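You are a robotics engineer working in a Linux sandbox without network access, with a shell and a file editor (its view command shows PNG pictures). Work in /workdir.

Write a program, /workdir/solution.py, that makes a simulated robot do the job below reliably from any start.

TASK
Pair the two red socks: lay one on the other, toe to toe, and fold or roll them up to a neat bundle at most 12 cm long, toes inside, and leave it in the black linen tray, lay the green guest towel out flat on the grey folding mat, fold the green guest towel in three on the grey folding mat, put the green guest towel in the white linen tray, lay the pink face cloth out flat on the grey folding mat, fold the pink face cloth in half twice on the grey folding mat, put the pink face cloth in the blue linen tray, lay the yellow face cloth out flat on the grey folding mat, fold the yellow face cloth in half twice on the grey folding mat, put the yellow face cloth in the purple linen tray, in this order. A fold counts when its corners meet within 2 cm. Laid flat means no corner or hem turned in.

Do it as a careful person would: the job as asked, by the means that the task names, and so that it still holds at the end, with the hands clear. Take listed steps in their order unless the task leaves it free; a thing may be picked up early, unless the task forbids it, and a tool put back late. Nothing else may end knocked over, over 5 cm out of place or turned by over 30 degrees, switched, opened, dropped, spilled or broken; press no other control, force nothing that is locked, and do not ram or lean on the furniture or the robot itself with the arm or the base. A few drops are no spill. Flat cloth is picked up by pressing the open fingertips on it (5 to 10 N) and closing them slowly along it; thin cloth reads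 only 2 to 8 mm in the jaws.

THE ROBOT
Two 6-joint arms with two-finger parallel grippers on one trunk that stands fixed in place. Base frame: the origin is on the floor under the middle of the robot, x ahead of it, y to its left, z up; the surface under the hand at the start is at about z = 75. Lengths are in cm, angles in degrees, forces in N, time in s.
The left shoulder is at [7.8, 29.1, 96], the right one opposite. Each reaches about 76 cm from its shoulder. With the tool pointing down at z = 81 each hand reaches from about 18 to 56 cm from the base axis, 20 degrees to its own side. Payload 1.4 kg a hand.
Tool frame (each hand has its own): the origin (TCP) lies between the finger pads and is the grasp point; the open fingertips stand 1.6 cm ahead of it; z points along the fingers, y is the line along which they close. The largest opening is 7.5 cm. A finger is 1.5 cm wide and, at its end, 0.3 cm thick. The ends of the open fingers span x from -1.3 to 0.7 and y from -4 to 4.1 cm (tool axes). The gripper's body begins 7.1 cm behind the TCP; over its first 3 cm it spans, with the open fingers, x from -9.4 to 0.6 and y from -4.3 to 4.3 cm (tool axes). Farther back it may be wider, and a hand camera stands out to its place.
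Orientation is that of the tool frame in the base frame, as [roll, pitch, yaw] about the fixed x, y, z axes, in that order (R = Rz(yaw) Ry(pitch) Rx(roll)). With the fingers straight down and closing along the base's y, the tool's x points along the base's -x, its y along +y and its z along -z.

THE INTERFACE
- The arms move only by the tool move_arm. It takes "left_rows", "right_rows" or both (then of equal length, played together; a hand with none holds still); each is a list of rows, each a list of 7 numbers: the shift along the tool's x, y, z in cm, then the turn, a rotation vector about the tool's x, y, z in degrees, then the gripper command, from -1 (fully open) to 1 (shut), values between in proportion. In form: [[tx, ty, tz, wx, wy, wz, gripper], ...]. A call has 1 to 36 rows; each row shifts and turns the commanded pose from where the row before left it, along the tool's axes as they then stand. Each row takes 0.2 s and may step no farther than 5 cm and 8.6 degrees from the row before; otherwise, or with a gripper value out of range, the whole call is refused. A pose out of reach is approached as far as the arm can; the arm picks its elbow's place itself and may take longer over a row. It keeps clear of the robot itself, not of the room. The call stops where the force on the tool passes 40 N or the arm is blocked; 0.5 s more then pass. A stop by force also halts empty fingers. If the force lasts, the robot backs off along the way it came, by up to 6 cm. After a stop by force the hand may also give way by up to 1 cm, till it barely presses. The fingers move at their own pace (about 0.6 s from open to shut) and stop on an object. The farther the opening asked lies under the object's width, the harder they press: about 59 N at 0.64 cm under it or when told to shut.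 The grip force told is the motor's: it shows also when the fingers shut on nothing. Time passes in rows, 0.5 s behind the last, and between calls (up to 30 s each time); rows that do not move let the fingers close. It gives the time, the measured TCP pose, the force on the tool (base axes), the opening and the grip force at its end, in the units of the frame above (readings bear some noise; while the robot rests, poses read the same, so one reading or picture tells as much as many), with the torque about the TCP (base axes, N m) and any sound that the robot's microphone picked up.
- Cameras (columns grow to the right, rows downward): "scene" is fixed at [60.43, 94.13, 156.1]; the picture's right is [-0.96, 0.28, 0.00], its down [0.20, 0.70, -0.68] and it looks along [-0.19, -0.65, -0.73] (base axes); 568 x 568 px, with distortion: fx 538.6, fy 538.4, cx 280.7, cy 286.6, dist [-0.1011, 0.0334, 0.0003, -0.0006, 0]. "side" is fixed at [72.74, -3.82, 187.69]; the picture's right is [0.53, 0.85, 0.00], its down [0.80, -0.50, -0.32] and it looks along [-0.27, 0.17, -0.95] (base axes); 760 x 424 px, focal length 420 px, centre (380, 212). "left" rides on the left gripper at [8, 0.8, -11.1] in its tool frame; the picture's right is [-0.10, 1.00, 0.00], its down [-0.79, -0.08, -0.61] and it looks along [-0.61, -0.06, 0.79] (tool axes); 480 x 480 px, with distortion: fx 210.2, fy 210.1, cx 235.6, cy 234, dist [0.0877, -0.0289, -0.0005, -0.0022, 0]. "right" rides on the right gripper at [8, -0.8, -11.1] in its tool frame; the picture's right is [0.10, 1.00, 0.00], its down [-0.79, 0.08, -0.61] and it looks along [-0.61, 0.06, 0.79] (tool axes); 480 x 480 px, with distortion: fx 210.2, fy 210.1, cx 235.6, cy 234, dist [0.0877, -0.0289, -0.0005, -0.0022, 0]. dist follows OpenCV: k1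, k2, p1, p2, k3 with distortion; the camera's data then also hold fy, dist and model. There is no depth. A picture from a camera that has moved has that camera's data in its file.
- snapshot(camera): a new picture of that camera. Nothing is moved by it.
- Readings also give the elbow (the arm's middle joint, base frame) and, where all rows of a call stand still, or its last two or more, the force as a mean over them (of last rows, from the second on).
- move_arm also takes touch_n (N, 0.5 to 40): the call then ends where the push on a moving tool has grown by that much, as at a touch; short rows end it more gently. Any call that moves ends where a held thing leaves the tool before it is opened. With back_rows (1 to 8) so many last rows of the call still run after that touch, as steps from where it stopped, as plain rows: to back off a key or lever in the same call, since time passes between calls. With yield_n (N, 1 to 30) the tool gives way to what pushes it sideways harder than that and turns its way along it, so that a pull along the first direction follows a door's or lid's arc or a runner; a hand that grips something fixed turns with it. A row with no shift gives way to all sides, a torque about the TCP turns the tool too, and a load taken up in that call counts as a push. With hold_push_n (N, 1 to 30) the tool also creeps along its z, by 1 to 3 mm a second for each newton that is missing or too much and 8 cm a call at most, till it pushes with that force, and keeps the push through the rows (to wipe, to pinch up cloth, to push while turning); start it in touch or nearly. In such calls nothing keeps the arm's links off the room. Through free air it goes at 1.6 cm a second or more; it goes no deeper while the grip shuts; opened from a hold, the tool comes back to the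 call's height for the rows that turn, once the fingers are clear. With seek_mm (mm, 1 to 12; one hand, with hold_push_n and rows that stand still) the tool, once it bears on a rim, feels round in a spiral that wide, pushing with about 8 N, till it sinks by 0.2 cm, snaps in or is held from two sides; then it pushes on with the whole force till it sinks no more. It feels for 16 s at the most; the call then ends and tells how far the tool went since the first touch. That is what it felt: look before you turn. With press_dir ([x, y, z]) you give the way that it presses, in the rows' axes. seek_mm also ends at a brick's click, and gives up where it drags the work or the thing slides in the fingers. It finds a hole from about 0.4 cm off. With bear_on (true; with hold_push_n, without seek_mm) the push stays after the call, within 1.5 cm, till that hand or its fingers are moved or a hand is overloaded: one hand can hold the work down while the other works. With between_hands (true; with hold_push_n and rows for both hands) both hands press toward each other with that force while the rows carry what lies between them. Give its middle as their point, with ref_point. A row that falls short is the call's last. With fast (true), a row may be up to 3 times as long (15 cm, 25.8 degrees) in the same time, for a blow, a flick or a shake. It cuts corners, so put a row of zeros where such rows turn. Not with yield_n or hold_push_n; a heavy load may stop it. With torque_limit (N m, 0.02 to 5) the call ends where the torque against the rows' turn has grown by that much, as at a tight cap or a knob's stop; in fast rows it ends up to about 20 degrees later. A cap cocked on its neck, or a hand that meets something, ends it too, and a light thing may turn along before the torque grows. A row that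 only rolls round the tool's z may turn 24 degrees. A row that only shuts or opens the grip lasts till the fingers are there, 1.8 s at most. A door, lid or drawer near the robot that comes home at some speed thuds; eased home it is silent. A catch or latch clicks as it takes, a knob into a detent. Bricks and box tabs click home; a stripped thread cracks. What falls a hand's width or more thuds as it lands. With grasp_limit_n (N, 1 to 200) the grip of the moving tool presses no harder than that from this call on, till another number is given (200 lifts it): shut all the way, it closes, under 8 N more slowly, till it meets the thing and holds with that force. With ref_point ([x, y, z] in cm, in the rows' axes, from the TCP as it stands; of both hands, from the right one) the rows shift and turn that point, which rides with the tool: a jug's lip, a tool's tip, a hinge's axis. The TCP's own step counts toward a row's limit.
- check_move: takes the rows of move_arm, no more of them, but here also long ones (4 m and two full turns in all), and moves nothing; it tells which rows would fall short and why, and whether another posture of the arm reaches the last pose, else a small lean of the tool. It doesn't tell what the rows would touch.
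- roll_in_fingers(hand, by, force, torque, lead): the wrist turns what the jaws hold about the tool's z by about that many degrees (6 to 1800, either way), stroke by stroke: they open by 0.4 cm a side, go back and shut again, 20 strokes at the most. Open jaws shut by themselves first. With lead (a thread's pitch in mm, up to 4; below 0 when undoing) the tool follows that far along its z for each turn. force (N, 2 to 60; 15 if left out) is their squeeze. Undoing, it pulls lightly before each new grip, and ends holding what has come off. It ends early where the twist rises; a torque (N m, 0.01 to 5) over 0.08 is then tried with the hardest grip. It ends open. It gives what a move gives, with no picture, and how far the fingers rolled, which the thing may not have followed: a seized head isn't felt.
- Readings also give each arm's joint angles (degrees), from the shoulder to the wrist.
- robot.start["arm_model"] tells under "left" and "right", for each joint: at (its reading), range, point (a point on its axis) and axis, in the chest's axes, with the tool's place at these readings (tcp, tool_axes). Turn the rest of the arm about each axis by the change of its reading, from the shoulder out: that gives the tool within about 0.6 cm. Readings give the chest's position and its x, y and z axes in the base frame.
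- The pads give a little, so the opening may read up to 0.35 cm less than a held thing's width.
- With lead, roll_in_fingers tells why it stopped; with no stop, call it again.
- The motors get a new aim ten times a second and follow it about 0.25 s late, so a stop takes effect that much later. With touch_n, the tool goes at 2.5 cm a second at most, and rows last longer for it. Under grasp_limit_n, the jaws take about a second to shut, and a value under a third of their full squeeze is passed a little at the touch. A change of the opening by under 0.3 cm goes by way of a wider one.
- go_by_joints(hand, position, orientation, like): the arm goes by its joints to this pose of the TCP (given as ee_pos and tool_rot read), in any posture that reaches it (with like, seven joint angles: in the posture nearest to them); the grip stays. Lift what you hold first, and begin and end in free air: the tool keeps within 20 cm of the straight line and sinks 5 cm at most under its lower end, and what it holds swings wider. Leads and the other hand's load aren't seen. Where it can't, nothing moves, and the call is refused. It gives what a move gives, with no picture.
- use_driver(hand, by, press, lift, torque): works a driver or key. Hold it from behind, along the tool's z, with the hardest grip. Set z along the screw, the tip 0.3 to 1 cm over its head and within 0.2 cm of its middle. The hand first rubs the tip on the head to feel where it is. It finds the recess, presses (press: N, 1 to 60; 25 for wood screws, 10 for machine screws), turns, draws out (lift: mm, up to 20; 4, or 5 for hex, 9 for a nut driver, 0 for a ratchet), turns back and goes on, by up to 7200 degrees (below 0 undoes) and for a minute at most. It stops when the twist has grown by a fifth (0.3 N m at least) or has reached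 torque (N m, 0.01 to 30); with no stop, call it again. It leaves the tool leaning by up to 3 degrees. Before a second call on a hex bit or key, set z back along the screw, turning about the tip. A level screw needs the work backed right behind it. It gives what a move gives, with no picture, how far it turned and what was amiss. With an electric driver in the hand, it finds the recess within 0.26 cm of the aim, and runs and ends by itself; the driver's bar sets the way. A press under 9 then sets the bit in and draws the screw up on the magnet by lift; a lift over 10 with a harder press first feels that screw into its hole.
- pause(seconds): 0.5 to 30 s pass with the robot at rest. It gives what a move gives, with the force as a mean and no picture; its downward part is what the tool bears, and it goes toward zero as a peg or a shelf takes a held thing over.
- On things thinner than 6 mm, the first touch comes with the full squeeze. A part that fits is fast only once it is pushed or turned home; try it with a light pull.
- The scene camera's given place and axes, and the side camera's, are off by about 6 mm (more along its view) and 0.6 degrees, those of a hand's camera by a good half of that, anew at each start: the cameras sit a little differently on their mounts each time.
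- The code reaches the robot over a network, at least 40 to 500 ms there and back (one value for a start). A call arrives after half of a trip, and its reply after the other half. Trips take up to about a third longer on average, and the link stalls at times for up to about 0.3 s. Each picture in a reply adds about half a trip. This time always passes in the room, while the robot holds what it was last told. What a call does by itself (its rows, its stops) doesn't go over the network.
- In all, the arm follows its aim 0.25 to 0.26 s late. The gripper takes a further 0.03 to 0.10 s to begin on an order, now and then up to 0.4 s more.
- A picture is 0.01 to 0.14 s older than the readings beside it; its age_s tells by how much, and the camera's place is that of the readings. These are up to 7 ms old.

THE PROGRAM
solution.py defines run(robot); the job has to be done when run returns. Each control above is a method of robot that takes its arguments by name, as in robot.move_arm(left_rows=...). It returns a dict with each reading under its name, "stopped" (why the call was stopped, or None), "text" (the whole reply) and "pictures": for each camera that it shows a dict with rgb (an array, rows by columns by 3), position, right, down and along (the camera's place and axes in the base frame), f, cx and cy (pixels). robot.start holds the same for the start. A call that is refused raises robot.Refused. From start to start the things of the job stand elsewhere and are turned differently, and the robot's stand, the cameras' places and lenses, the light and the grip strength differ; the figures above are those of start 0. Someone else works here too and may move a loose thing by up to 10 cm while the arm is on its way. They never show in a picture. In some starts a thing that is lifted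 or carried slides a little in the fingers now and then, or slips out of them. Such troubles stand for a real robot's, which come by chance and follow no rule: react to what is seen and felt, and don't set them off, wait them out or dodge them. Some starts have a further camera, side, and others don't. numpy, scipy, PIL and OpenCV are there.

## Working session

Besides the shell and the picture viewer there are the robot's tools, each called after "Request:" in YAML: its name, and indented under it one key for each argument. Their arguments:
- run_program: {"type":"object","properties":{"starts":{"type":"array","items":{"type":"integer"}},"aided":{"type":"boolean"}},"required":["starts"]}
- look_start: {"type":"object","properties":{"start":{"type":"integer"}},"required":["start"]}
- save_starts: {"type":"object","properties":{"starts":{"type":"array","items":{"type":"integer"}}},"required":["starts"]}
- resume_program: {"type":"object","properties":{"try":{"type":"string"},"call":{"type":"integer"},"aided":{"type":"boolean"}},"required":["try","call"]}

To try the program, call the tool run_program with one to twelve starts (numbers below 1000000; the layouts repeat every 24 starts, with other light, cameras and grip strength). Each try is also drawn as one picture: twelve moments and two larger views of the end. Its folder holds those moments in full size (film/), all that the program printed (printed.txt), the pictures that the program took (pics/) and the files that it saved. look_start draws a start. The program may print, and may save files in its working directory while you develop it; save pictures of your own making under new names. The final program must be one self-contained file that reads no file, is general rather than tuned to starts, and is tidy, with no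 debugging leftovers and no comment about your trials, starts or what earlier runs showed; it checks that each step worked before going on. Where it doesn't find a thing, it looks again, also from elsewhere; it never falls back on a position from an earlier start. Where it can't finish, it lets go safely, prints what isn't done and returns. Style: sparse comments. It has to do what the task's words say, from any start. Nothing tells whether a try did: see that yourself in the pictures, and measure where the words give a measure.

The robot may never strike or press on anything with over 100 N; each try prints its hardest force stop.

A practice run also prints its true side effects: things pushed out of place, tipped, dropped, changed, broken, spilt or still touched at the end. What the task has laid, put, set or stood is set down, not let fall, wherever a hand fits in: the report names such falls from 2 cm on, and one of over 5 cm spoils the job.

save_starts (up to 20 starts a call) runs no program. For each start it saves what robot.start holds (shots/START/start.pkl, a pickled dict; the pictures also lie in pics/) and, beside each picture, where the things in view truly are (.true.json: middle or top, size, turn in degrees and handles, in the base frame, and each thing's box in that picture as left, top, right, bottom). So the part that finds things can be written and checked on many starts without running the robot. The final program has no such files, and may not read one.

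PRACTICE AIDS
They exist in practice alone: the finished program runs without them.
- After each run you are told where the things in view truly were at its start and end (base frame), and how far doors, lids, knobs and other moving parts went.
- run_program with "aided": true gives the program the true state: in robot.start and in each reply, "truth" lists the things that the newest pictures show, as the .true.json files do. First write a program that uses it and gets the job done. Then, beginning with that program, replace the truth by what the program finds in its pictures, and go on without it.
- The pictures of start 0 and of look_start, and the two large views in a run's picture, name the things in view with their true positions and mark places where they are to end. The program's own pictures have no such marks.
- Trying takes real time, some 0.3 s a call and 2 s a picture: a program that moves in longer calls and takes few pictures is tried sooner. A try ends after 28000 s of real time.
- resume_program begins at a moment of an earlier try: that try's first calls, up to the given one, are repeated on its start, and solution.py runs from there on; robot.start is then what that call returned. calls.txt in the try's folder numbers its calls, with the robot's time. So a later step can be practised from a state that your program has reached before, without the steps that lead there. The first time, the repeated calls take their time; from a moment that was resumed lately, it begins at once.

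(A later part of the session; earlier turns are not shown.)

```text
truly, at the end (base frame, cm): linen sock top [63.9, 17.2, 75.4], turned 68.0 degrees; red sock middle [65.2, 17.4, 77.1], its own corners (two of the hem, then the upper outer ends) [[64.2, 16.5, 76.9], [60.7, 20.8, 77.7], [64.5, 21.4, 75.6], [64.3, 16.6, 75.5]], the middle of its top edge [61.5, 14.5, 75.8], 35% lying open; red sock middle [65.2, 17.0, 77.0], its own corners (two of the hem, then the upper outer ends) [[62.4, 17.6, 75.9], [60.2, 19.5, 77.4], [63.9, 21.2, 75.9], [63.0, 16.0, 75.5]], the middle of its top edge [63.9, 14.5, 75.9], 30% lying open; green guest towel middle [64.3, -11.5, 77.7], its own corners [[64.8, -4.9, 75.3], [72.6, -11.2, 75.8], [56.6, -21.9, 75.4], [67.5, -5.0, 80.3]], 21% lying open; grey folding mat top [34.0, -17.8, 75.3], turned 90.0 degrees; linen towel top [33.0, 13.7, 75.4], turned -90.0 degrees; pink face cloth middle [25.9, 29.9, 76.9], its own corners [[20.9, 36.5, 76.1], [20.2, 36.5, 77.4], [21.6, 35.3, 77.6], [21.1, 35.4, 75.7]], 27% lying open; linen pink top [26.0, 31.4, 75.4], turned -90.0 degrees; yellow face cloth middle [30.1, -17.1, 76.3], its own corners [[24.6, -5.5, 75.6], [29.1, -4.4, 76.8], [33.7, -15.0, 76.1], [22.2, -22.4, 75.9]], 45% lying open; linen yellow top [44.0, 31.4, 75.4], turned -90.0 degrees; white linen tray middle [33.0, 13.7, 76.5], turned -90.0 degrees; blue linen tray middle [26.0, 31.4, 76.5], turned -90.0 degrees; purple linen tray middle [44.0, 31.4, 76.5], turned -90.0 degrees; black linen tray middle [63.9, 17.2, 76.5], turned 68.0 degrees
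truly, parts that move: brown carton right bottom flap turns from 90 (shut) to 0 (open) degrees: -0 at the start, -0 to -0 on the way, -0 at the end; brown carton back wall turns from 90 (shut) to 0 (open) degrees: 178 at the start, 178 to 178 on the way, 178 at the end; brown carton right top flap turns from 90 (shut) to 0 (open) degrees: -0 at the start, -0 to -0 on the way, -0 at the end; brown carton right wall turns from 90 (shut) to 0 (open) degrees: 2 at the start, 2 to 2 on the way, 2 at the end

start 100: the program ran to its end; ended at 1358 s after 674 calls; force stops 0; side effects: wash pink is still touched; picture: runs/030_start100/film.png
truly, at the start (base frame, cm): linen sock top [70.8, 25.8, 75.4], turned -108.0 degrees; red sock middle [26.4, -6.8, 75.7], its own corners (two of the hem, then the upper outer ends) [[18.1, -18.8, 75.8], [32.3, -9.7, 75.8], [31.0, 7.7, 75.8], [25.4, 6.9, 76.0]], the middle of its top edge [25.0, -9.3, 75.4], 100% lying open; red sock middle [43.8, -9.3, 75.7], its own corners (two of the hem, then the upper outer ends) [[38.0, -22.6, 75.8], [50.2, -11.1, 75.8], [45.6, 5.8, 75.8], [40.2, 4.0, 76.0]], the middle of its top edge [42.9, -12.0, 75.4], 100% lying open; green guest towel middle [59.7, 0.3, 77.1], its own corners [[61.7, 6.8, 75.3], [69.2, 0.7, 75.7], [52.6, -10.5, 75.4], [47.9, 8.1, 75.6]], 31% lying open; grey folding mat top [34.0, -7.8, 75.3], turned 90.0 degrees; linen towel top [33.0, 23.7, 75.4], turned -90.0 degrees; pink face cloth middle [39.0, -41.2, 76.9], its own corners [[33.3, -33.3, 75.9], [36.5, -42.2, 75.3], [33.0, -51.6, 75.1], [38.4, -31.2, 75.4]], 33% lying open; linen pink top [26.0, 41.4, 75.4], turned -90.0 degrees; yellow face cloth middle [57.6, -28.4, 76.8], its own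 corners [[66.7, -23.5, 75.5], [63.3, -33.5, 75.3], [57.2, -40.6, 75.3], [59.4, -19.1, 75.3]], 33% lying open; linen yellow top [43.7, 41.6, 75.4], turned -91.0 degrees; white linen tray middle [33.0, 23.7, 76.5], turned -90.0 degrees; blue linen tray middle [26.0, 41.4, 76.5], turned -90.0 degrees
truly, at the end (base frame, cm): linen sock top [70.8, 25.8, 75.4], turned -108.0 degrees; red sock middle [70.7, 25.4, 77.3], its own corners (two of the hem, then the upper outer ends) [[68.3, 26.1, 76.3], [65.6, 28.7, 78.5], [71.8, 27.5, 75.5], [75.8, 24.4, 75.5]], the middle of its top edge [67.6, 23.1, 75.5], 38% lying open; red sock middle [70.7, 25.6, 77.1], its own corners (two of the hem, then the upper outer ends) [[68.3, 27.6, 76.2], [65.5, 27.7, 77.6], [68.8, 27.8, 75.6], [70.0, 25.4, 75.5]], the middle of its top edge [69.9, 23.6, 76.2], 30% lying open; green guest towel middle [31.3, 27.0, 77.0], its own corners [[41.3, 19.8, 77.1], [18.4, 29.2, 76.2], [18.3, 23.7, 75.7], [43.5, 21.7, 78.5]], 32% lying open; grey folding mat top [34.0, -7.8, 75.3], turned 90.0 degrees; linen towel top [32.6, 24.0, 75.4], turned -91.0 degrees; pink face cloth middle [31.0, -18.6, 77.3], its own corners [[23.1, -15.2, 76.4], [31.2, -12.6, 75.6], [30.4, -11.6, 75.9], [29.5, -13.0, 77.2]], 24% lying open; linen pink top [26.0, 41.3, 75.4], turned -90.0 degrees; yellow face cloth middle [57.5, -28.3, 76.7], its own corners [[66.6, -23.4, 75.3], [63.3, -33.5, 75.3], [57.3, -40.7, 75.3], [58.5, -18.4, 75.3]], 34% lying open; linen yellow top [43.7, 41.6, 75.4], turned -91.0 degrees; white linen tray middle [32.6, 24.0, 76.5], turned -91.0 degrees

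start 101: the program ran to its end; ended at 1393 s after 595 calls; force stops 0; side effects: wash green is still touched; picture: runs/030_start101/film.png
truly, at the start (base frame, cm): linen sock top [65.7, 47.6, 75.4], turned 157.0 degrees; red sock middle [26.6, 19.3, 75.7], its own corners (two of the hem, then the upper outer ends) [[18.6, 7.2, 75.8], [32.6, 16.5, 75.8], [30.8, 34.0, 75.8], [25.2, 33.0, 76.0]], the middle of its top edge [25.3, 16.8, 75.4], 100% lying open; red sock middle [42.3, 18.8, 75.7], its own corners (two of the hem, then the upper outer ends) [[36.2, 5.6, 75.8], [48.7, 16.9, 75.8], [44.3, 33.9, 75.8], [38.9, 32.2, 76.0]], the middle of its top edge [41.4, 16.1, 75.4], 100% lying open; green guest towel middle [60.9, 28.8, 77.1], its own corners [[61.9, 36.7, 75.3], [70.2, 30.3, 75.7], [55.8, 18.3, 75.4], [48.8, 35.5, 75.7]], 31% lying open; grey folding mat top [34.0, 17.2, 75.3], turned 90.0 degrees; linen towel top [33.0, 48.7, 75.4], turned -90.0 degrees; pink face cloth middle [38.6, -16.2, 77.2], its own corners [[32.7, -8.4, 76.1], [35.3, -17.4, 75.3], [43.7, -20.0, 78.8], [37.5, -6.0, 75.3]], 26% lying open; linen pink top [25.1, 66.9, 75.4], turned -93.0 degrees; yellow face cloth middle [56.9, -5.3, 76.9], its own corners [[66.5, -2.8, 77.2], [63.9, -9.9, 75.7], [54.1, -17.8, 76.0], [58.6, 2.9, 75.5]], 31% lying open; linen yellow top [44.0, 66.4, 75.4], turned -90.0 degrees; white linen tray middle [33.0, 48.7, 76.5], turned -90.0 degrees; blue linen tray middle [25.1, 66.9, 76.5], turned -93.0 degrees; purple linen tray middle [44.0, 66.4, 76.5], turned -90.0 degrees; black linen tray middle [65.7, 47.6, 76.5], turned 157.0 degrees
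truly, at the end (base frame, cm): linen sock top [65.7, 47.6, 75.4], turned 157.0 degrees; red sock middle [65.0, 46.9, 77.5], its own corners (two of the hem, then the upper outer ends) [[63.2, 45.8, 76.7], [60.8, 49.6, 78.0], [63.0, 49.6, 75.6], [64.4, 44.1, 75.8]], the middle of its top edge [62.7, 43.2, 77.5], 34% lying open; red sock middle [65.0, 47.1, 77.4], its own corners (two of the hem, then the upper outer ends) [[61.9, 47.0, 75.9], [60.2, 48.7, 77.7], [62.3, 49.4, 75.6], [62.8, 44.4, 75.9]], the middle of its top edge [64.6, 44.3, 77.0], 26% lying open; green guest towel middle [37.4, 16.8, 75.8], its own corners [[25.9, 1.4, 77.2], [48.9, -1.7, 76.6], [47.0, 22.5, 76.8], [24.1, 32.5, 77.4]], 81% lying open; grey folding mat top [34.0, 17.2, 75.3], turned 90.0 degrees; linen towel top [33.2, 48.9, 75.4], turned -89.0 degrees; pink face cloth middle [38.6, -16.1, 77.2], its own corners [[32.7, -8.4, 76.1], [35.3, -17.4, 75.3], [43.7, -20.0, 78.7], [37.5, -6.0, 75.3]], 26% lying open; linen pink top [25.1, 66.9, 75.4], turned -93.0 degrees; yellow face cloth middle [56.9, -5.2, 76.8], its own corners [[66.5, -2.8, 77.1], [63.9, -9.9, 75.7], [54.3, -17.8, 76.1], [58.0, 4.1, 75.3]], 33% lying open; linen yellow top [44.0, 66.4, 75.4], turned -90.0 degrees; white linen tray middle [33.2, 48.9, 76.5], turned -89.0 degrees; black linen tray middle [65.7, 47.6, 76.5], turned 157.0 degrees; purple linen tray middle [44.0, 66.4, 76.5], turned -90.0 degrees
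truly, parts that move: light switch rocker turns from -7 (shut) to 7 (open) degrees: -7 at the start, -7 to -7 on the way, -7 at the end

start 104: the program ran to its end; ended at 1432 s after 631 calls; force stops 0; side effects: none; picture: runs/030_start104/film.png
truly, at the start (base frame, cm): linen sock top [66.9, 27.2, 75.4], turned 122.0 degrees; red sock middle [28.3, -13.7, 75.7], its own corners (two of the hem, then the upper outer ends) [[20.9, -26.2, 75.8], [34.4, -16.2, 75.8], [31.8, 1.1, 75.8], [26.2, -0.1, 76.0]], the middle of its top edge [27.0, -16.3, 75.4], 100% lying open; red sock middle [43.4, -8.3, 75.7], its own corners (two of the hem, then the upper outer ends) [[37.3, -21.5, 75.8], [49.8, -10.1, 75.8], [45.4, 6.8, 75.9], [40.0, 5.1, 76.0]], the middle of its top edge [42.5, -11.0, 75.4], 100% lying open; green guest towel middle [64.9, 0.2, 77.0], its own corners [[72.0, 8.4, 75.3], [73.7, -2.6, 75.7], [55.1, -7.0, 75.4], [57.0, 11.6, 75.3]], 32% lying open; grey folding mat top [34.0, -7.8, 75.3], turned 90.0 degrees; linen towel top [33.0, 23.7, 75.4], turned -90.0 degrees; pink face cloth middle [34.5, -40.7, 77.1], its own corners [[25.9, -37.6, 76.6], [31.2, -43.1, 75.3], [36.1, -39.4, 79.6], [30.2, -31.7, 75.9]], 24% lying open; linen pink top [26.0, 41.4, 75.4], turned -90.0 degrees; yellow face cloth middle [58.5, -29.1, 76.8], its own corners [[66.4, -23.5, 75.3], [66.3, -32.3, 75.3], [58.8, -42.3, 76.0], [58.9, -19.9, 76.1]], 33% lying open; linen yellow top [44.0, 41.4, 75.4], turned -90.0 degrees; white linen tray middle [33.0, 23.7, 76.5], turned -90.0 degrees; blue linen tray middle [26.0, 41.4, 76.5], turned -90.0 degrees
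truly, at the end (base frame, cm): linen sock top [66.9, 27.2, 75.4], turned 122.0 degrees; red sock middle [67.2, 27.5, 77.2], its own corners (two of the hem, then the upper outer ends) [[66.4, 26.7, 76.8], [62.5, 31.5, 76.8], [68.0, 30.6, 75.6], [67.9, 25.5, 75.5]], the middle of its top edge [63.5, 25.3, 75.5], 35% lying open; red sock middle [67.3, 26.9, 77.0], its own corners (two of the hem, then the upper outer ends) [[64.4, 26.7, 75.5], [62.0, 29.7, 76.6], [66.6, 30.3, 75.6], [66.5, 26.0, 75.5]], the middle of its top edge [66.1, 24.7, 76.2], 29% lying open; green guest towel middle [36.9, -7.2, 75.6], its own corners [[23.9, 12.1, 76.2], [48.2, 12.7, 75.6], [50.2, -26.5, 75.6], [24.8, -26.7, 75.6]], 100% lying open; linen towel top [32.7, 23.0, 75.4], turned -92.0 degrees; pink face cloth middle [26.5, 40.8, 76.8], its own corners [[20.4, 47.1, 75.7], [20.4, 40.5, 75.7], [20.1, 45.4, 76.9], [19.9, 47.2, 76.3]], 27% lying open; linen pink top [26.0, 41.4, 75.4], turned -90.0 degrees; yellow face cloth middle [63.1, 0.8, 77.1], its own corners [[59.3, 8.5, 75.3], [58.5, 0.5, 80.3], [62.7, 6.2, 75.9], [62.3, 8.3, 75.5]], 25% lying open; linen yellow top [44.0, 41.4, 75.4], turned -90.0 degrees; white linen tray middle [32.7, 23.0, 76.5], turned -92.0 degrees; black linen tray middle [66.9, 27.2, 76.5], turned 122.0 degrees; blue linen tray middle [26.0, 41.4, 76.5], turned -90.0 degrees; purple linen tray middle [44.0, 41.4, 76.5], turned -90.0 degrees
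truly, parts that move: light switch rocker turns from -7 (shut) to 7 (open) degrees: -7 at the start, -7 to -7 on the way, -7 at the end

start 108: the program ran to its end; ended at 1334 s after 588 calls; force stops 0; side effects: wash pink is still touched; picture: runs/030_start108/film.png
truly, at the start (base frame, cm): linen sock top [66.9, 57.2, 75.4], turned -135.0 degrees; red sock middle [27.5, 13.7, 75.7], its own corners (two of the hem, then the upper outer ends) [[21.7, 0.3, 75.8], [33.9, 11.9, 75.8], [29.2, 28.8, 75.8], [23.8, 26.9, 76.0]], the middle of its top edge [26.6, 11.0, 75.4], 100% lying open; red sock middle [43.4, 11.8, 75.7], its own corners (two of the hem, then the upper outer ends) [[37.3, -1.5, 75.8], [49.8, 9.9, 75.8], [45.4, 26.9, 75.9], [40.0, 25.1, 76.0]], the middle of its top edge [42.5, 9.1, 75.4], 100% lying open; green guest towel middle [62.0, 19.7, 77.0], its own corners [[61.1, 28.0, 75.3], [71.0, 23.5, 75.9], [57.5, 8.1, 75.4], [48.2, 23.3, 76.9]], 33% lying open; grey folding mat top [34.0, 12.2, 75.3], turned 90.0 degrees; linen towel top [33.0, 43.7, 75.4], turned -90.0 degrees; pink face cloth middle [34.8, -20.5, 77.1], its own corners [[26.2, -17.2, 76.7], [31.3, -22.8, 75.3], [36.9, -18.7, 79.5], [30.2, -11.5, 76.4]], 24% lying open; linen pink top [26.0, 61.4, 75.4], turned -90.0 degrees; yellow face cloth middle [58.6, -10.7, 76.8], its own corners [[67.3, -5.6, 76.9], [65.8, -14.2, 75.3], [58.1, -23.1, 75.5], [61.1, -1.5, 75.3]], 34% lying open; linen yellow top [44.0, 61.4, 75.4], turned -90.0 degrees; white linen tray middle [33.0, 43.7, 76.5], turned -90.0 degrees
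truly, at the end (base frame, cm): linen sock top [66.9, 57.2, 75.4], turned -135.0 degrees; red sock middle [64.6, 56.6, 77.8], its own corners (two of the hem, then the upper outer ends) [[65.9, 57.1, 78.4], [58.9, 57.6, 76.9], [69.7, 59.2, 75.6], [68.9, 54.2, 76.0]], the middle of its top edge [62.5, 52.0, 76.6], 40% lying open; red sock middle [64.7, 56.4, 77.7], its own corners (two of the hem, then the upper outer ends) [[64.8, 55.9, 75.7], [58.7, 56.5, 76.4], [65.6, 57.4, 75.5], [65.9, 54.5, 75.8]], the middle of its top edge [64.0, 53.3, 76.0], 29% lying open; green guest towel middle [63.2, -7.0, 79.0], its own corners [[61.2, -5.1, 77.1], [58.6, -6.4, 81.7], [62.0, -15.6, 77.3], [55.9, -3.3, 76.5]], 18% lying open; grey folding mat top [34.0, 12.2, 75.3], turned 90.0 degrees; linen towel top [32.8, 44.0, 75.4], turned -91.0 degrees; pink face cloth middle [29.4, 4.7, 76.1], its own corners [[24.4, -7.1, 75.6], [26.3, 17.2, 75.8], [25.6, 18.0, 77.1], [23.3, -4.8, 79.8]], 50% lying open; linen pink top [26.0, 61.4, 75.4], turned -90.0 degrees; yellow face cloth middle [58.8, -10.2, 76.2], its own corners [[65.2, -2.5, 75.2], [67.4, -14.2, 75.3], [63.8, -21.7, 75.3], [56.4, 0.8, 75.3]], 38% lying open; linen yellow top [44.0, 61.4, 75.4], turned -90.0 degrees; white linen tray middle [32.8, 44.0, 76.5], turned -91.0 degrees
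truly, parts that move: light switch rocker turns from -7 (shut) to 7 (open) degrees: -7 at the start, -7 to -7 on the way, -7 at the end

start 109: the program ran to its end; ended at 1139 s after 500 calls; force stops 0; side effects: none; picture: runs/030_start109/film.png
truly, at the start (base frame, cm): linen sock top [64.6, 34.2, 75.4], turned -98.0 degrees; red sock middle [25.4, 6.0, 75.7], its own corners (two of the hem, then the upper outer ends) [[18.9, -7.1, 75.8], [31.7, 3.9, 75.8], [27.8, 21.0, 75.8], [22.4, 19.4, 76.0]], the middle of its top edge [24.4, 3.3, 75.4], 100% lying open; red sock middle [41.3, -0.6, 75.7], its own corners (two of the hem, then the upper outer ends) [[34.7, -13.6, 75.8], [47.6, -2.8, 75.8], [43.9, 14.3, 75.8], [38.4, 12.8, 76.0]], the middle of its top edge [40.2, -3.3, 75.4], 100% lying open; green guest towel middle [59.1, 10.1, 77.7], its own corners [[60.9, 18.8, 75.3], [67.5, 10.4, 75.6], [50.9, -0.5, 75.7], [62.5, 16.3, 80.3]], 22% lying open; grey folding mat top [34.0, 2.2, 75.3], turned 90.0 degrees; linen towel top [33.0, 33.7, 75.4], turned -90.0 degrees; pink face cloth middle [36.1, -31.5, 77.0], its own corners [[28.5, -26.4, 76.0], [33.2, -33.5, 75.3], [30.7, -41.2, 77.1], [32.5, -22.3, 76.7]], 29% lying open; linen pink top [23.8, 53.1, 75.4], turned -89.0 degrees; yellow face cloth middle [60.9, -16.1, 76.9], its own corners [[70.7, -14.7, 76.9], [66.8, -21.4, 75.4], [56.7, -28.0, 76.3], [64.2, -8.6, 75.4]], 31% lying open; linen yellow top [42.9, 52.0, 75.4], turned -91.0 degrees; white linen tray middle [33.0, 33.7, 76.5], turned -90.0 degrees
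truly, at the end (base frame, cm): linen sock top [64.6, 34.2, 75.4], turned -98.0 degrees; red sock middle [60.8, 5.4, 76.0], its own corners (two of the hem, then the upper outer ends) [[62.9, 9.0, 76.6], [61.6, 8.3, 75.1], [52.3, 3.9, 75.4], [55.3, 7.7, 75.2]], the middle of its top edge [65.1, 4.4, 77.7], 39% lying open; red sock middle [59.6, 8.0, 77.1], its own corners (two of the hem, then the upper outer ends) [[51.5, 5.8, 75.2], [64.4, 8.9, 75.4], [60.6, 9.5, 80.2], [58.6, 6.2, 78.2]], the middle of its top edge [61.8, 4.9, 78.6], 53% lying open; green guest towel middle [32.2, 33.6, 76.6], its own corners [[23.6, 34.9, 78.4], [44.2, 27.4, 76.7], [45.8, 38.7, 76.9], [20.6, 41.7, 76.1]], 36% lying open; grey folding mat top [34.0, 2.2, 75.3], turned 90.0 degrees; linen towel top [33.0, 33.7, 75.4], turned -90.0 degrees; pink face cloth middle [36.3, -3.1, 75.6], its own corners [[45.5, -17.5, 75.6], [50.5, 6.8, 76.0], [26.3, 10.9, 76.3], [22.5, -12.8, 76.0]], 100% lying open; linen pink top [23.8, 53.1, 75.4], turned -89.0 degrees; yellow face cloth middle [60.9, -16.1, 76.9], its own corners [[70.7, -14.7, 76.9], [66.8, -21.4, 75.4], [56.7, -28.0, 76.3], [64.2, -8.6, 75.4]], 31% lying open; linen yellow top [42.9, 52.0, 75.4], turned -91.0 degrees; blue linen tray middle [23.8, 53.1, 76.5], turned -89.0 degrees; white linen tray middle [33.0, 33.7, 76.5], turned -90.0 degrees; address label middle [37.5, 68.0, 82.5], turned -90.0 degrees; purple linen tray middle [42.9, 52.0, 76.5], turned -91.0 degrees; label feeder middle [40.1, 68.0, 78.7], turned -90.0 degrees; red tape gun middle [35.3, 82.9, 77.9], turned 2.0 degrees
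truly, parts that move: light switch rocker turns from -7 (shut) to 7 (open) degrees: -7 at the start, -7 to -7 on the way, -7 at the end

start 113: the program ran to its end; ended at 1390 s after 609 calls; force stops 1, the hardest at 40 N; side effects: wash yellow is still touched; picture: runs/030_start113/film.png
truly, at the start (base frame, cm): linen sock top [67.5, 3.3, 75.4], turned -131.0 degrees; red sock middle [26.9, -27.9, 75.7], its own corners (two of the hem, then the upper outer ends) [[18.6, -39.9, 75.8], [32.8, -30.9, 75.8], [31.5, -13.4, 75.8], [25.9, -14.2, 76.0]], the middle of its top edge [25.5, -30.4, 75.4], 100% lying open; red sock middle [43.8, -26.8, 75.7], its own corners (two of the hem, then the upper outer ends) [[37.1, -39.7, 75.9], [50.0, -28.9, 75.9], [46.2, -11.8, 75.9], [40.8, -13.4, 76.0]], the middle of its top edge [42.7, -29.5, 75.4], 100% lying open; green guest towel middle [61.5, -21.6, 77.9], its own corners [[62.5, -14.4, 75.3], [69.8, -21.3, 75.8], [54.2, -32.8, 75.4], [65.0, -16.0, 80.0]], 21% lying open; grey folding mat top [34.0, -27.8, 75.3], turned 90.0 degrees; linen towel top [33.0, 3.7, 75.4], turned -90.0 degrees; pink face cloth middle [34.3, -59.9, 77.0], its own corners [[27.6, -53.7, 76.0], [31.1, -61.5, 75.3], [30.6, -71.0, 75.4], [30.6, -52.2, 76.8]], 29% lying open; linen pink top [26.0, 21.4, 75.4], turned -90.0 degrees; yellow face cloth middle [60.6, -47.1, 76.9], its own corners [[70.2, -43.7, 77.5], [67.9, -52.5, 75.3], [54.5, -58.5, 75.3], [64.3, -41.7, 76.0]], 35% lying open; linen yellow top [45.0, 21.8, 75.4], turned -91.0 degrees; white linen tray middle [33.0, 3.7, 76.5], turned -90.0 degrees; blue linen tray middle [26.0, 21.4, 76.5], turned -90.0 degrees; purple linen tray middle [45.0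, 21.8, 76.5], turned -91.0 degrees; address label middle [37.5, 38.0, 82.5], turned -90.0 degrees
truly, at the end (base frame, cm): linen sock top [67.5, 3.3, 75.4], turned -131.0 degrees; red sock middle [66.4, 4.1, 77.5], its own corners (two of the hem, then the upper outer ends) [[64.1, 4.5, 76.4], [62.1, 8.8, 80.6], [69.5, 4.8, 75.6], [67.8, -0.6, 75.5]], the middle of its top edge [61.8, 3.8, 76.0], 42% lying open; red sock middle [65.9, 4.2, 76.9], its own corners (two of the hem, then the upper outer ends) [[63.6, 7.3, 76.6], [62.1, 7.6, 79.5], [64.1, 6.6, 75.5], [62.5, 3.5, 75.5]], the middle of its top edge [64.9, 2.7, 76.4], 31% lying open; green guest towel middle [32.3, 1.8, 76.4], its own corners [[20.1, -3.3, 75.7], [44.6, -3.3, 75.9], [43.3, 8.5, 76.2], [19.1, 2.7, 76.8]], 37% lying open; grey folding mat top [34.0, -27.8, 75.3], turned 90.0 degrees; linen towel top [32.9, 2.4, 75.4], turned -90.0 degrees; pink face cloth middle [26.0, 20.7, 76.6], its own corners [[19.7, 26.9, 76.9], [20.9, 28.0, 76.2], [20.9, 25.5, 75.7], [20.6, 25.6, 77.5]], 28% lying open; linen pink top [26.0, 21.4, 75.4], turned -90.0 degrees; yellow face cloth middle [36.9, -29.8, 75.7], its own corners [[49.8, -41.1, 76.7], [27.0, -39.8, 76.0], [28.4, -20.3, 76.8], [47.5, -17.1, 76.3]], 94% lying open; linen yellow top [45.0, 21.8, 75.4], turned -91.0 degrees; white linen tray middle [32.9, 2.4, 76.5], turned -90.0 degrees; blue linen tray middle [26.0, 21.4, 76.5], turned -90.0 degrees
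truly, parts that move: brown carton right bottom flap turns from 90 (shut) to 0 (open) degrees: -0 at the start, -0 to -0 on the way, -0 at the end; brown carton back bottom flap turns from 90 (shut) to 0 (open) degrees: 0 at the start, 0 to 0 on the way, 0 at the end; light switch rocker turns from -7 (shut) to 7 (open) degrees: -7 at the start, -7 to -7 on the way, -7 at the end; brown carton back wall turns from 90 (shut) to 0 (open) degrees: 178 at the start, 178 to 178 on the way, 178 at the end

start 115: the program ran to its end; ended at 1408 s after 665 calls; force stops 0; side effects: wash yellow is still touched; picture: runs/030_start115/film.png
truly, at the start (base frame, cm): linen sock top [62.9, 57.8, 75.4], turned -178.0 degrees; red sock middle [27.0, 11.6, 75.7], its own corners (two of the hem, then the upper outer ends) [[20.2, -1.3, 75.9], [33.2, 9.4, 75.8], [29.7, 26.6, 75.9], [24.2, 25.1, 76.0]], the middle of its top edge [25.9, 8.9, 75.4], 100% lying open; red sock middle [41.9, 14.7, 75.7], its own corners (two of the hem, then the upper outer ends) [[35.6, 1.6, 75.9], [48.2, 12.8, 75.8], [44.0, 29.8, 75.8], [38.6, 28.1, 76.0]], the middle of its top edge [40.9, 12.0, 75.4], 100% lying open; green guest towel middle [66.9, 24.9, 77.6], its own corners [[72.6, 33.4, 75.3], [74.5, 22.0, 75.7], [54.6, 16.7, 75.4], [72.4, 28.7, 79.6]], 23% lying open; grey folding mat top [34.0, 17.2, 75.3], turned 90.0 degrees; linen towel top [30.8, 48.0, 75.4], turned -91.0 degrees; pink face cloth middle [31.1, -16.1, 77.4], its own corners [[24.8, -8.4, 76.1], [27.8, -17.6, 75.3], [34.7, -17.6, 79.5], [29.7, -6.2, 76.1]], 24% lying open; linen pink top [23.7, 68.3, 75.4], turned -91.0 degrees; yellow face cloth middle [57.3, -4.0, 76.9], its own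 corners [[66.7, -0.8, 77.3], [64.4, -8.7, 75.9], [55.7, -16.4, 76.2], [58.6, 4.4, 75.3]], 31% lying open; linen yellow top [43.4, 66.5, 75.4], turned -91.0 degrees; white linen tray middle [30.8, 48.0, 76.5], turned -91.0 degrees; blue linen tray middle [23.7, 68.3, 76.5], turned -91.0 degrees; purple linen tray middle [43.4, 66.5, 76.5], turned -91.0 degrees
truly, at the end (base frame, cm): linen sock top [62.9, 57.8, 75.4], turned -178.0 degrees; red sock middle [61.9, 56.6, 77.2], its own corners (two of the hem, then the upper outer ends) [[64.1, 56.5, 77.3], [56.2, 56.8, 77.5], [59.5, 57.9, 75.5], [63.5, 55.8, 75.5]], the middle of its top edge [60.9, 52.2, 76.0], 34% lying open; red sock middle [62.3, 56.3, 77.1], its own corners (two of the hem, then the upper outer ends) [[59.7, 55.4, 76.1], [57.2, 54.7, 77.5], [58.7, 56.7, 75.5], [63.1, 54.5, 75.5]], the middle of its top edge [63.2, 53.7, 76.5], 29% lying open; green guest towel middle [66.9, 24.9, 77.6], its own corners [[72.6, 33.4, 75.3], [74.5, 22.0, 75.7], [54.6, 16.6, 75.4], [72.4, 28.7, 79.6]], 23% lying open; grey folding mat top [34.0, 17.2, 75.3], turned 90.0 degrees; linen towel top [30.9, 48.2, 75.4], turned -91.0 degrees; pink face cloth middle [23.9, 66.6, 77.0], its own corners [[17.7, 73.0, 75.7], [17.3, 71.1, 77.2], [16.3, 64.4, 76.9], [20.3, 74.6, 76.2]], 31% lying open; linen pink top [23.7, 68.3, 75.4], turned -91.0 degrees; yellow face cloth middle [29.8, 16.0, 76.8], its own corners [[24.6, 21.4, 78.2], [22.9, 20.7, 78.3], [23.0, 19.4, 78.0], [24.8, 21.2, 77.3]], 25% lying open; linen yellow top [43.4, 66.5, 75.4], turned -91.0 degrees; white linen tray middle [30.9, 48.2, 76.5], turned -91.0 degrees
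truly, parts that move: light switch rocker turns from -7 (shut) to 7 (open) degrees: -7 at the start, -7 to -7 on the way, -7 at the end

start 118: the program ran to its end; ended at 1426 s after 624 calls; force stops 0; side effects: none; picture: runs/030_start118/film.png
truly, at the start (base frame, cm): linen sock top [64.4, 39.4, 75.4], turned 113.0 degrees; red sock middle [25.5, 5.6, 75.7], its own corners (two of the hem, then the upper outer ends) [[18.5, -7.2, 75.8], [31.7, 3.3, 75.8], [28.5, 20.5, 75.8], [23.0, 19.1, 76.0]], the middle of its top edge [24.3, 3.0, 75.4], 100% lying open; red sock middle [40.4, 11.3, 75.7], its own corners (two of the hem, then the upper outer ends) [[34.4, -1.9, 75.8], [46.8, 9.5, 75.8], [42.3, 26.4, 75.8], [36.9, 24.7, 76.0]], the middle of its top edge [39.5, 8.6, 75.4], 100% lying open; green guest towel middle [68.0, 14.7, 77.1], its own corners [[73.5, 23.1, 75.3], [77.0, 12.2, 76.0], [57.4, 8.1, 75.4], [63.0, 25.7, 75.3]], 30% lying open; grey folding mat top [34.0, 7.2, 75.3], turned 90.0 degrees; linen towel top [33.0, 38.7, 75.4], turned -90.0 degrees; pink face cloth middle [40.6, -26.0, 77.0], its own corners [[31.8, -23.2, 76.5], [37.3, -27.9, 75.3], [40.7, -26.5, 80.4], [35.4, -17.6, 75.7]], 26% lying open; linen pink top [23.9, 62.1, 75.4], turned 90.0 degrees; yellow face cloth middle [60.5, -16.0, 76.8], its own corners [[70.5, -14.6, 76.9], [67.2, -20.7, 75.5], [55.0, -27.9, 76.9], [64.4, -8.8, 75.5]], 32% lying open; linen yellow top [44.0, 56.4, 75.4], turned -90.0 degrees; white linen tray middle [33.0, 38.7, 76.5], turned -90.0 degrees; purple linen tray middle [44.0, 56.4, 76.5], turned -90.0 degrees; black linen tray middle [64.4, 39.4, 76.5], turned 113.0 degrees
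truly, at the end (base frame, cm): linen sock top [64.4, 39.4, 75.4], turned 113.0 degrees; red sock middle [63.4, 38.0, 77.0], its own corners (two of the hem, then the upper outer ends) [[66.2, 37.4, 76.4], [68.6, 42.3, 76.6], [64.8, 39.4, 76.0], [65.1, 34.3, 75.9]], the middle of its top edge [65.1, 36.5, 77.4], 34% lying open; red sock middle [63.6, 38.5, 76.9], its own corners (two of the hem, then the upper outer ends) [[63.8, 39.0, 76.8], [64.7, 41.8, 78.5], [65.7, 41.4, 76.0], [66.9, 36.5, 75.6]], the middle of its top edge [66.9, 35.9, 77.5], 34% lying open; green guest towel middle [32.8, 40.8, 77.0], its own corners [[44.7, 41.6, 77.8], [20.5, 37.6, 76.7], [20.5, 40.8, 75.7], [42.4, 32.8, 75.7]], 27% lying open; grey folding mat top [34.0, 7.2, 75.3], turned 90.0 degrees; pink face cloth middle [23.3, 59.2, 77.2], its own corners [[20.1, 67.3, 75.7], [17.7, 66.7, 75.7], [17.9, 65.3, 76.6], [15.3, 53.3, 78.4]], 33% lying open; linen pink top [23.9, 62.1, 75.4], turned 90.0 degrees; yellow face cloth middle [44.1, 55.8, 76.7], its own corners [[38.7, 62.5, 76.6], [37.4, 59.5, 78.1], [38.2, 60.1, 75.8], [39.1, 62.7, 75.7]], 28% lying open; linen yellow top [44.0, 56.4, 75.4], turned -90.0 degrees; blue linen tray middle [23.9, 62.1, 76.5], turned 90.0 degrees; white linen tray middle [32.9, 38.9, 76.5], turned -91.0 degrees; purple linen tray middle [44.0, 56.4, 76.5], turned -90.0 degrees; address label middle [37.5, 73.0, 82.5], turned -90.0 degrees; label feeder middle [40.1, 73.0, 78.7], turned -90.0 degrees
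truly, parts that move: light switch rocker turns from -7 (shut) to 7 (open) degrees: -7 at the start, -7 to -7 on the way, -7 at the end; brown carton back bottom flap turns from 90 (shut) to 0 (open) degrees: 0 at the start, 0 to 0 on the way, 0 at the end; brown carton right bottom flap turns from 90 (shut) to 0 (open) degrees: -0 at the start, -0 to -0 on the way, -0 at the end
```

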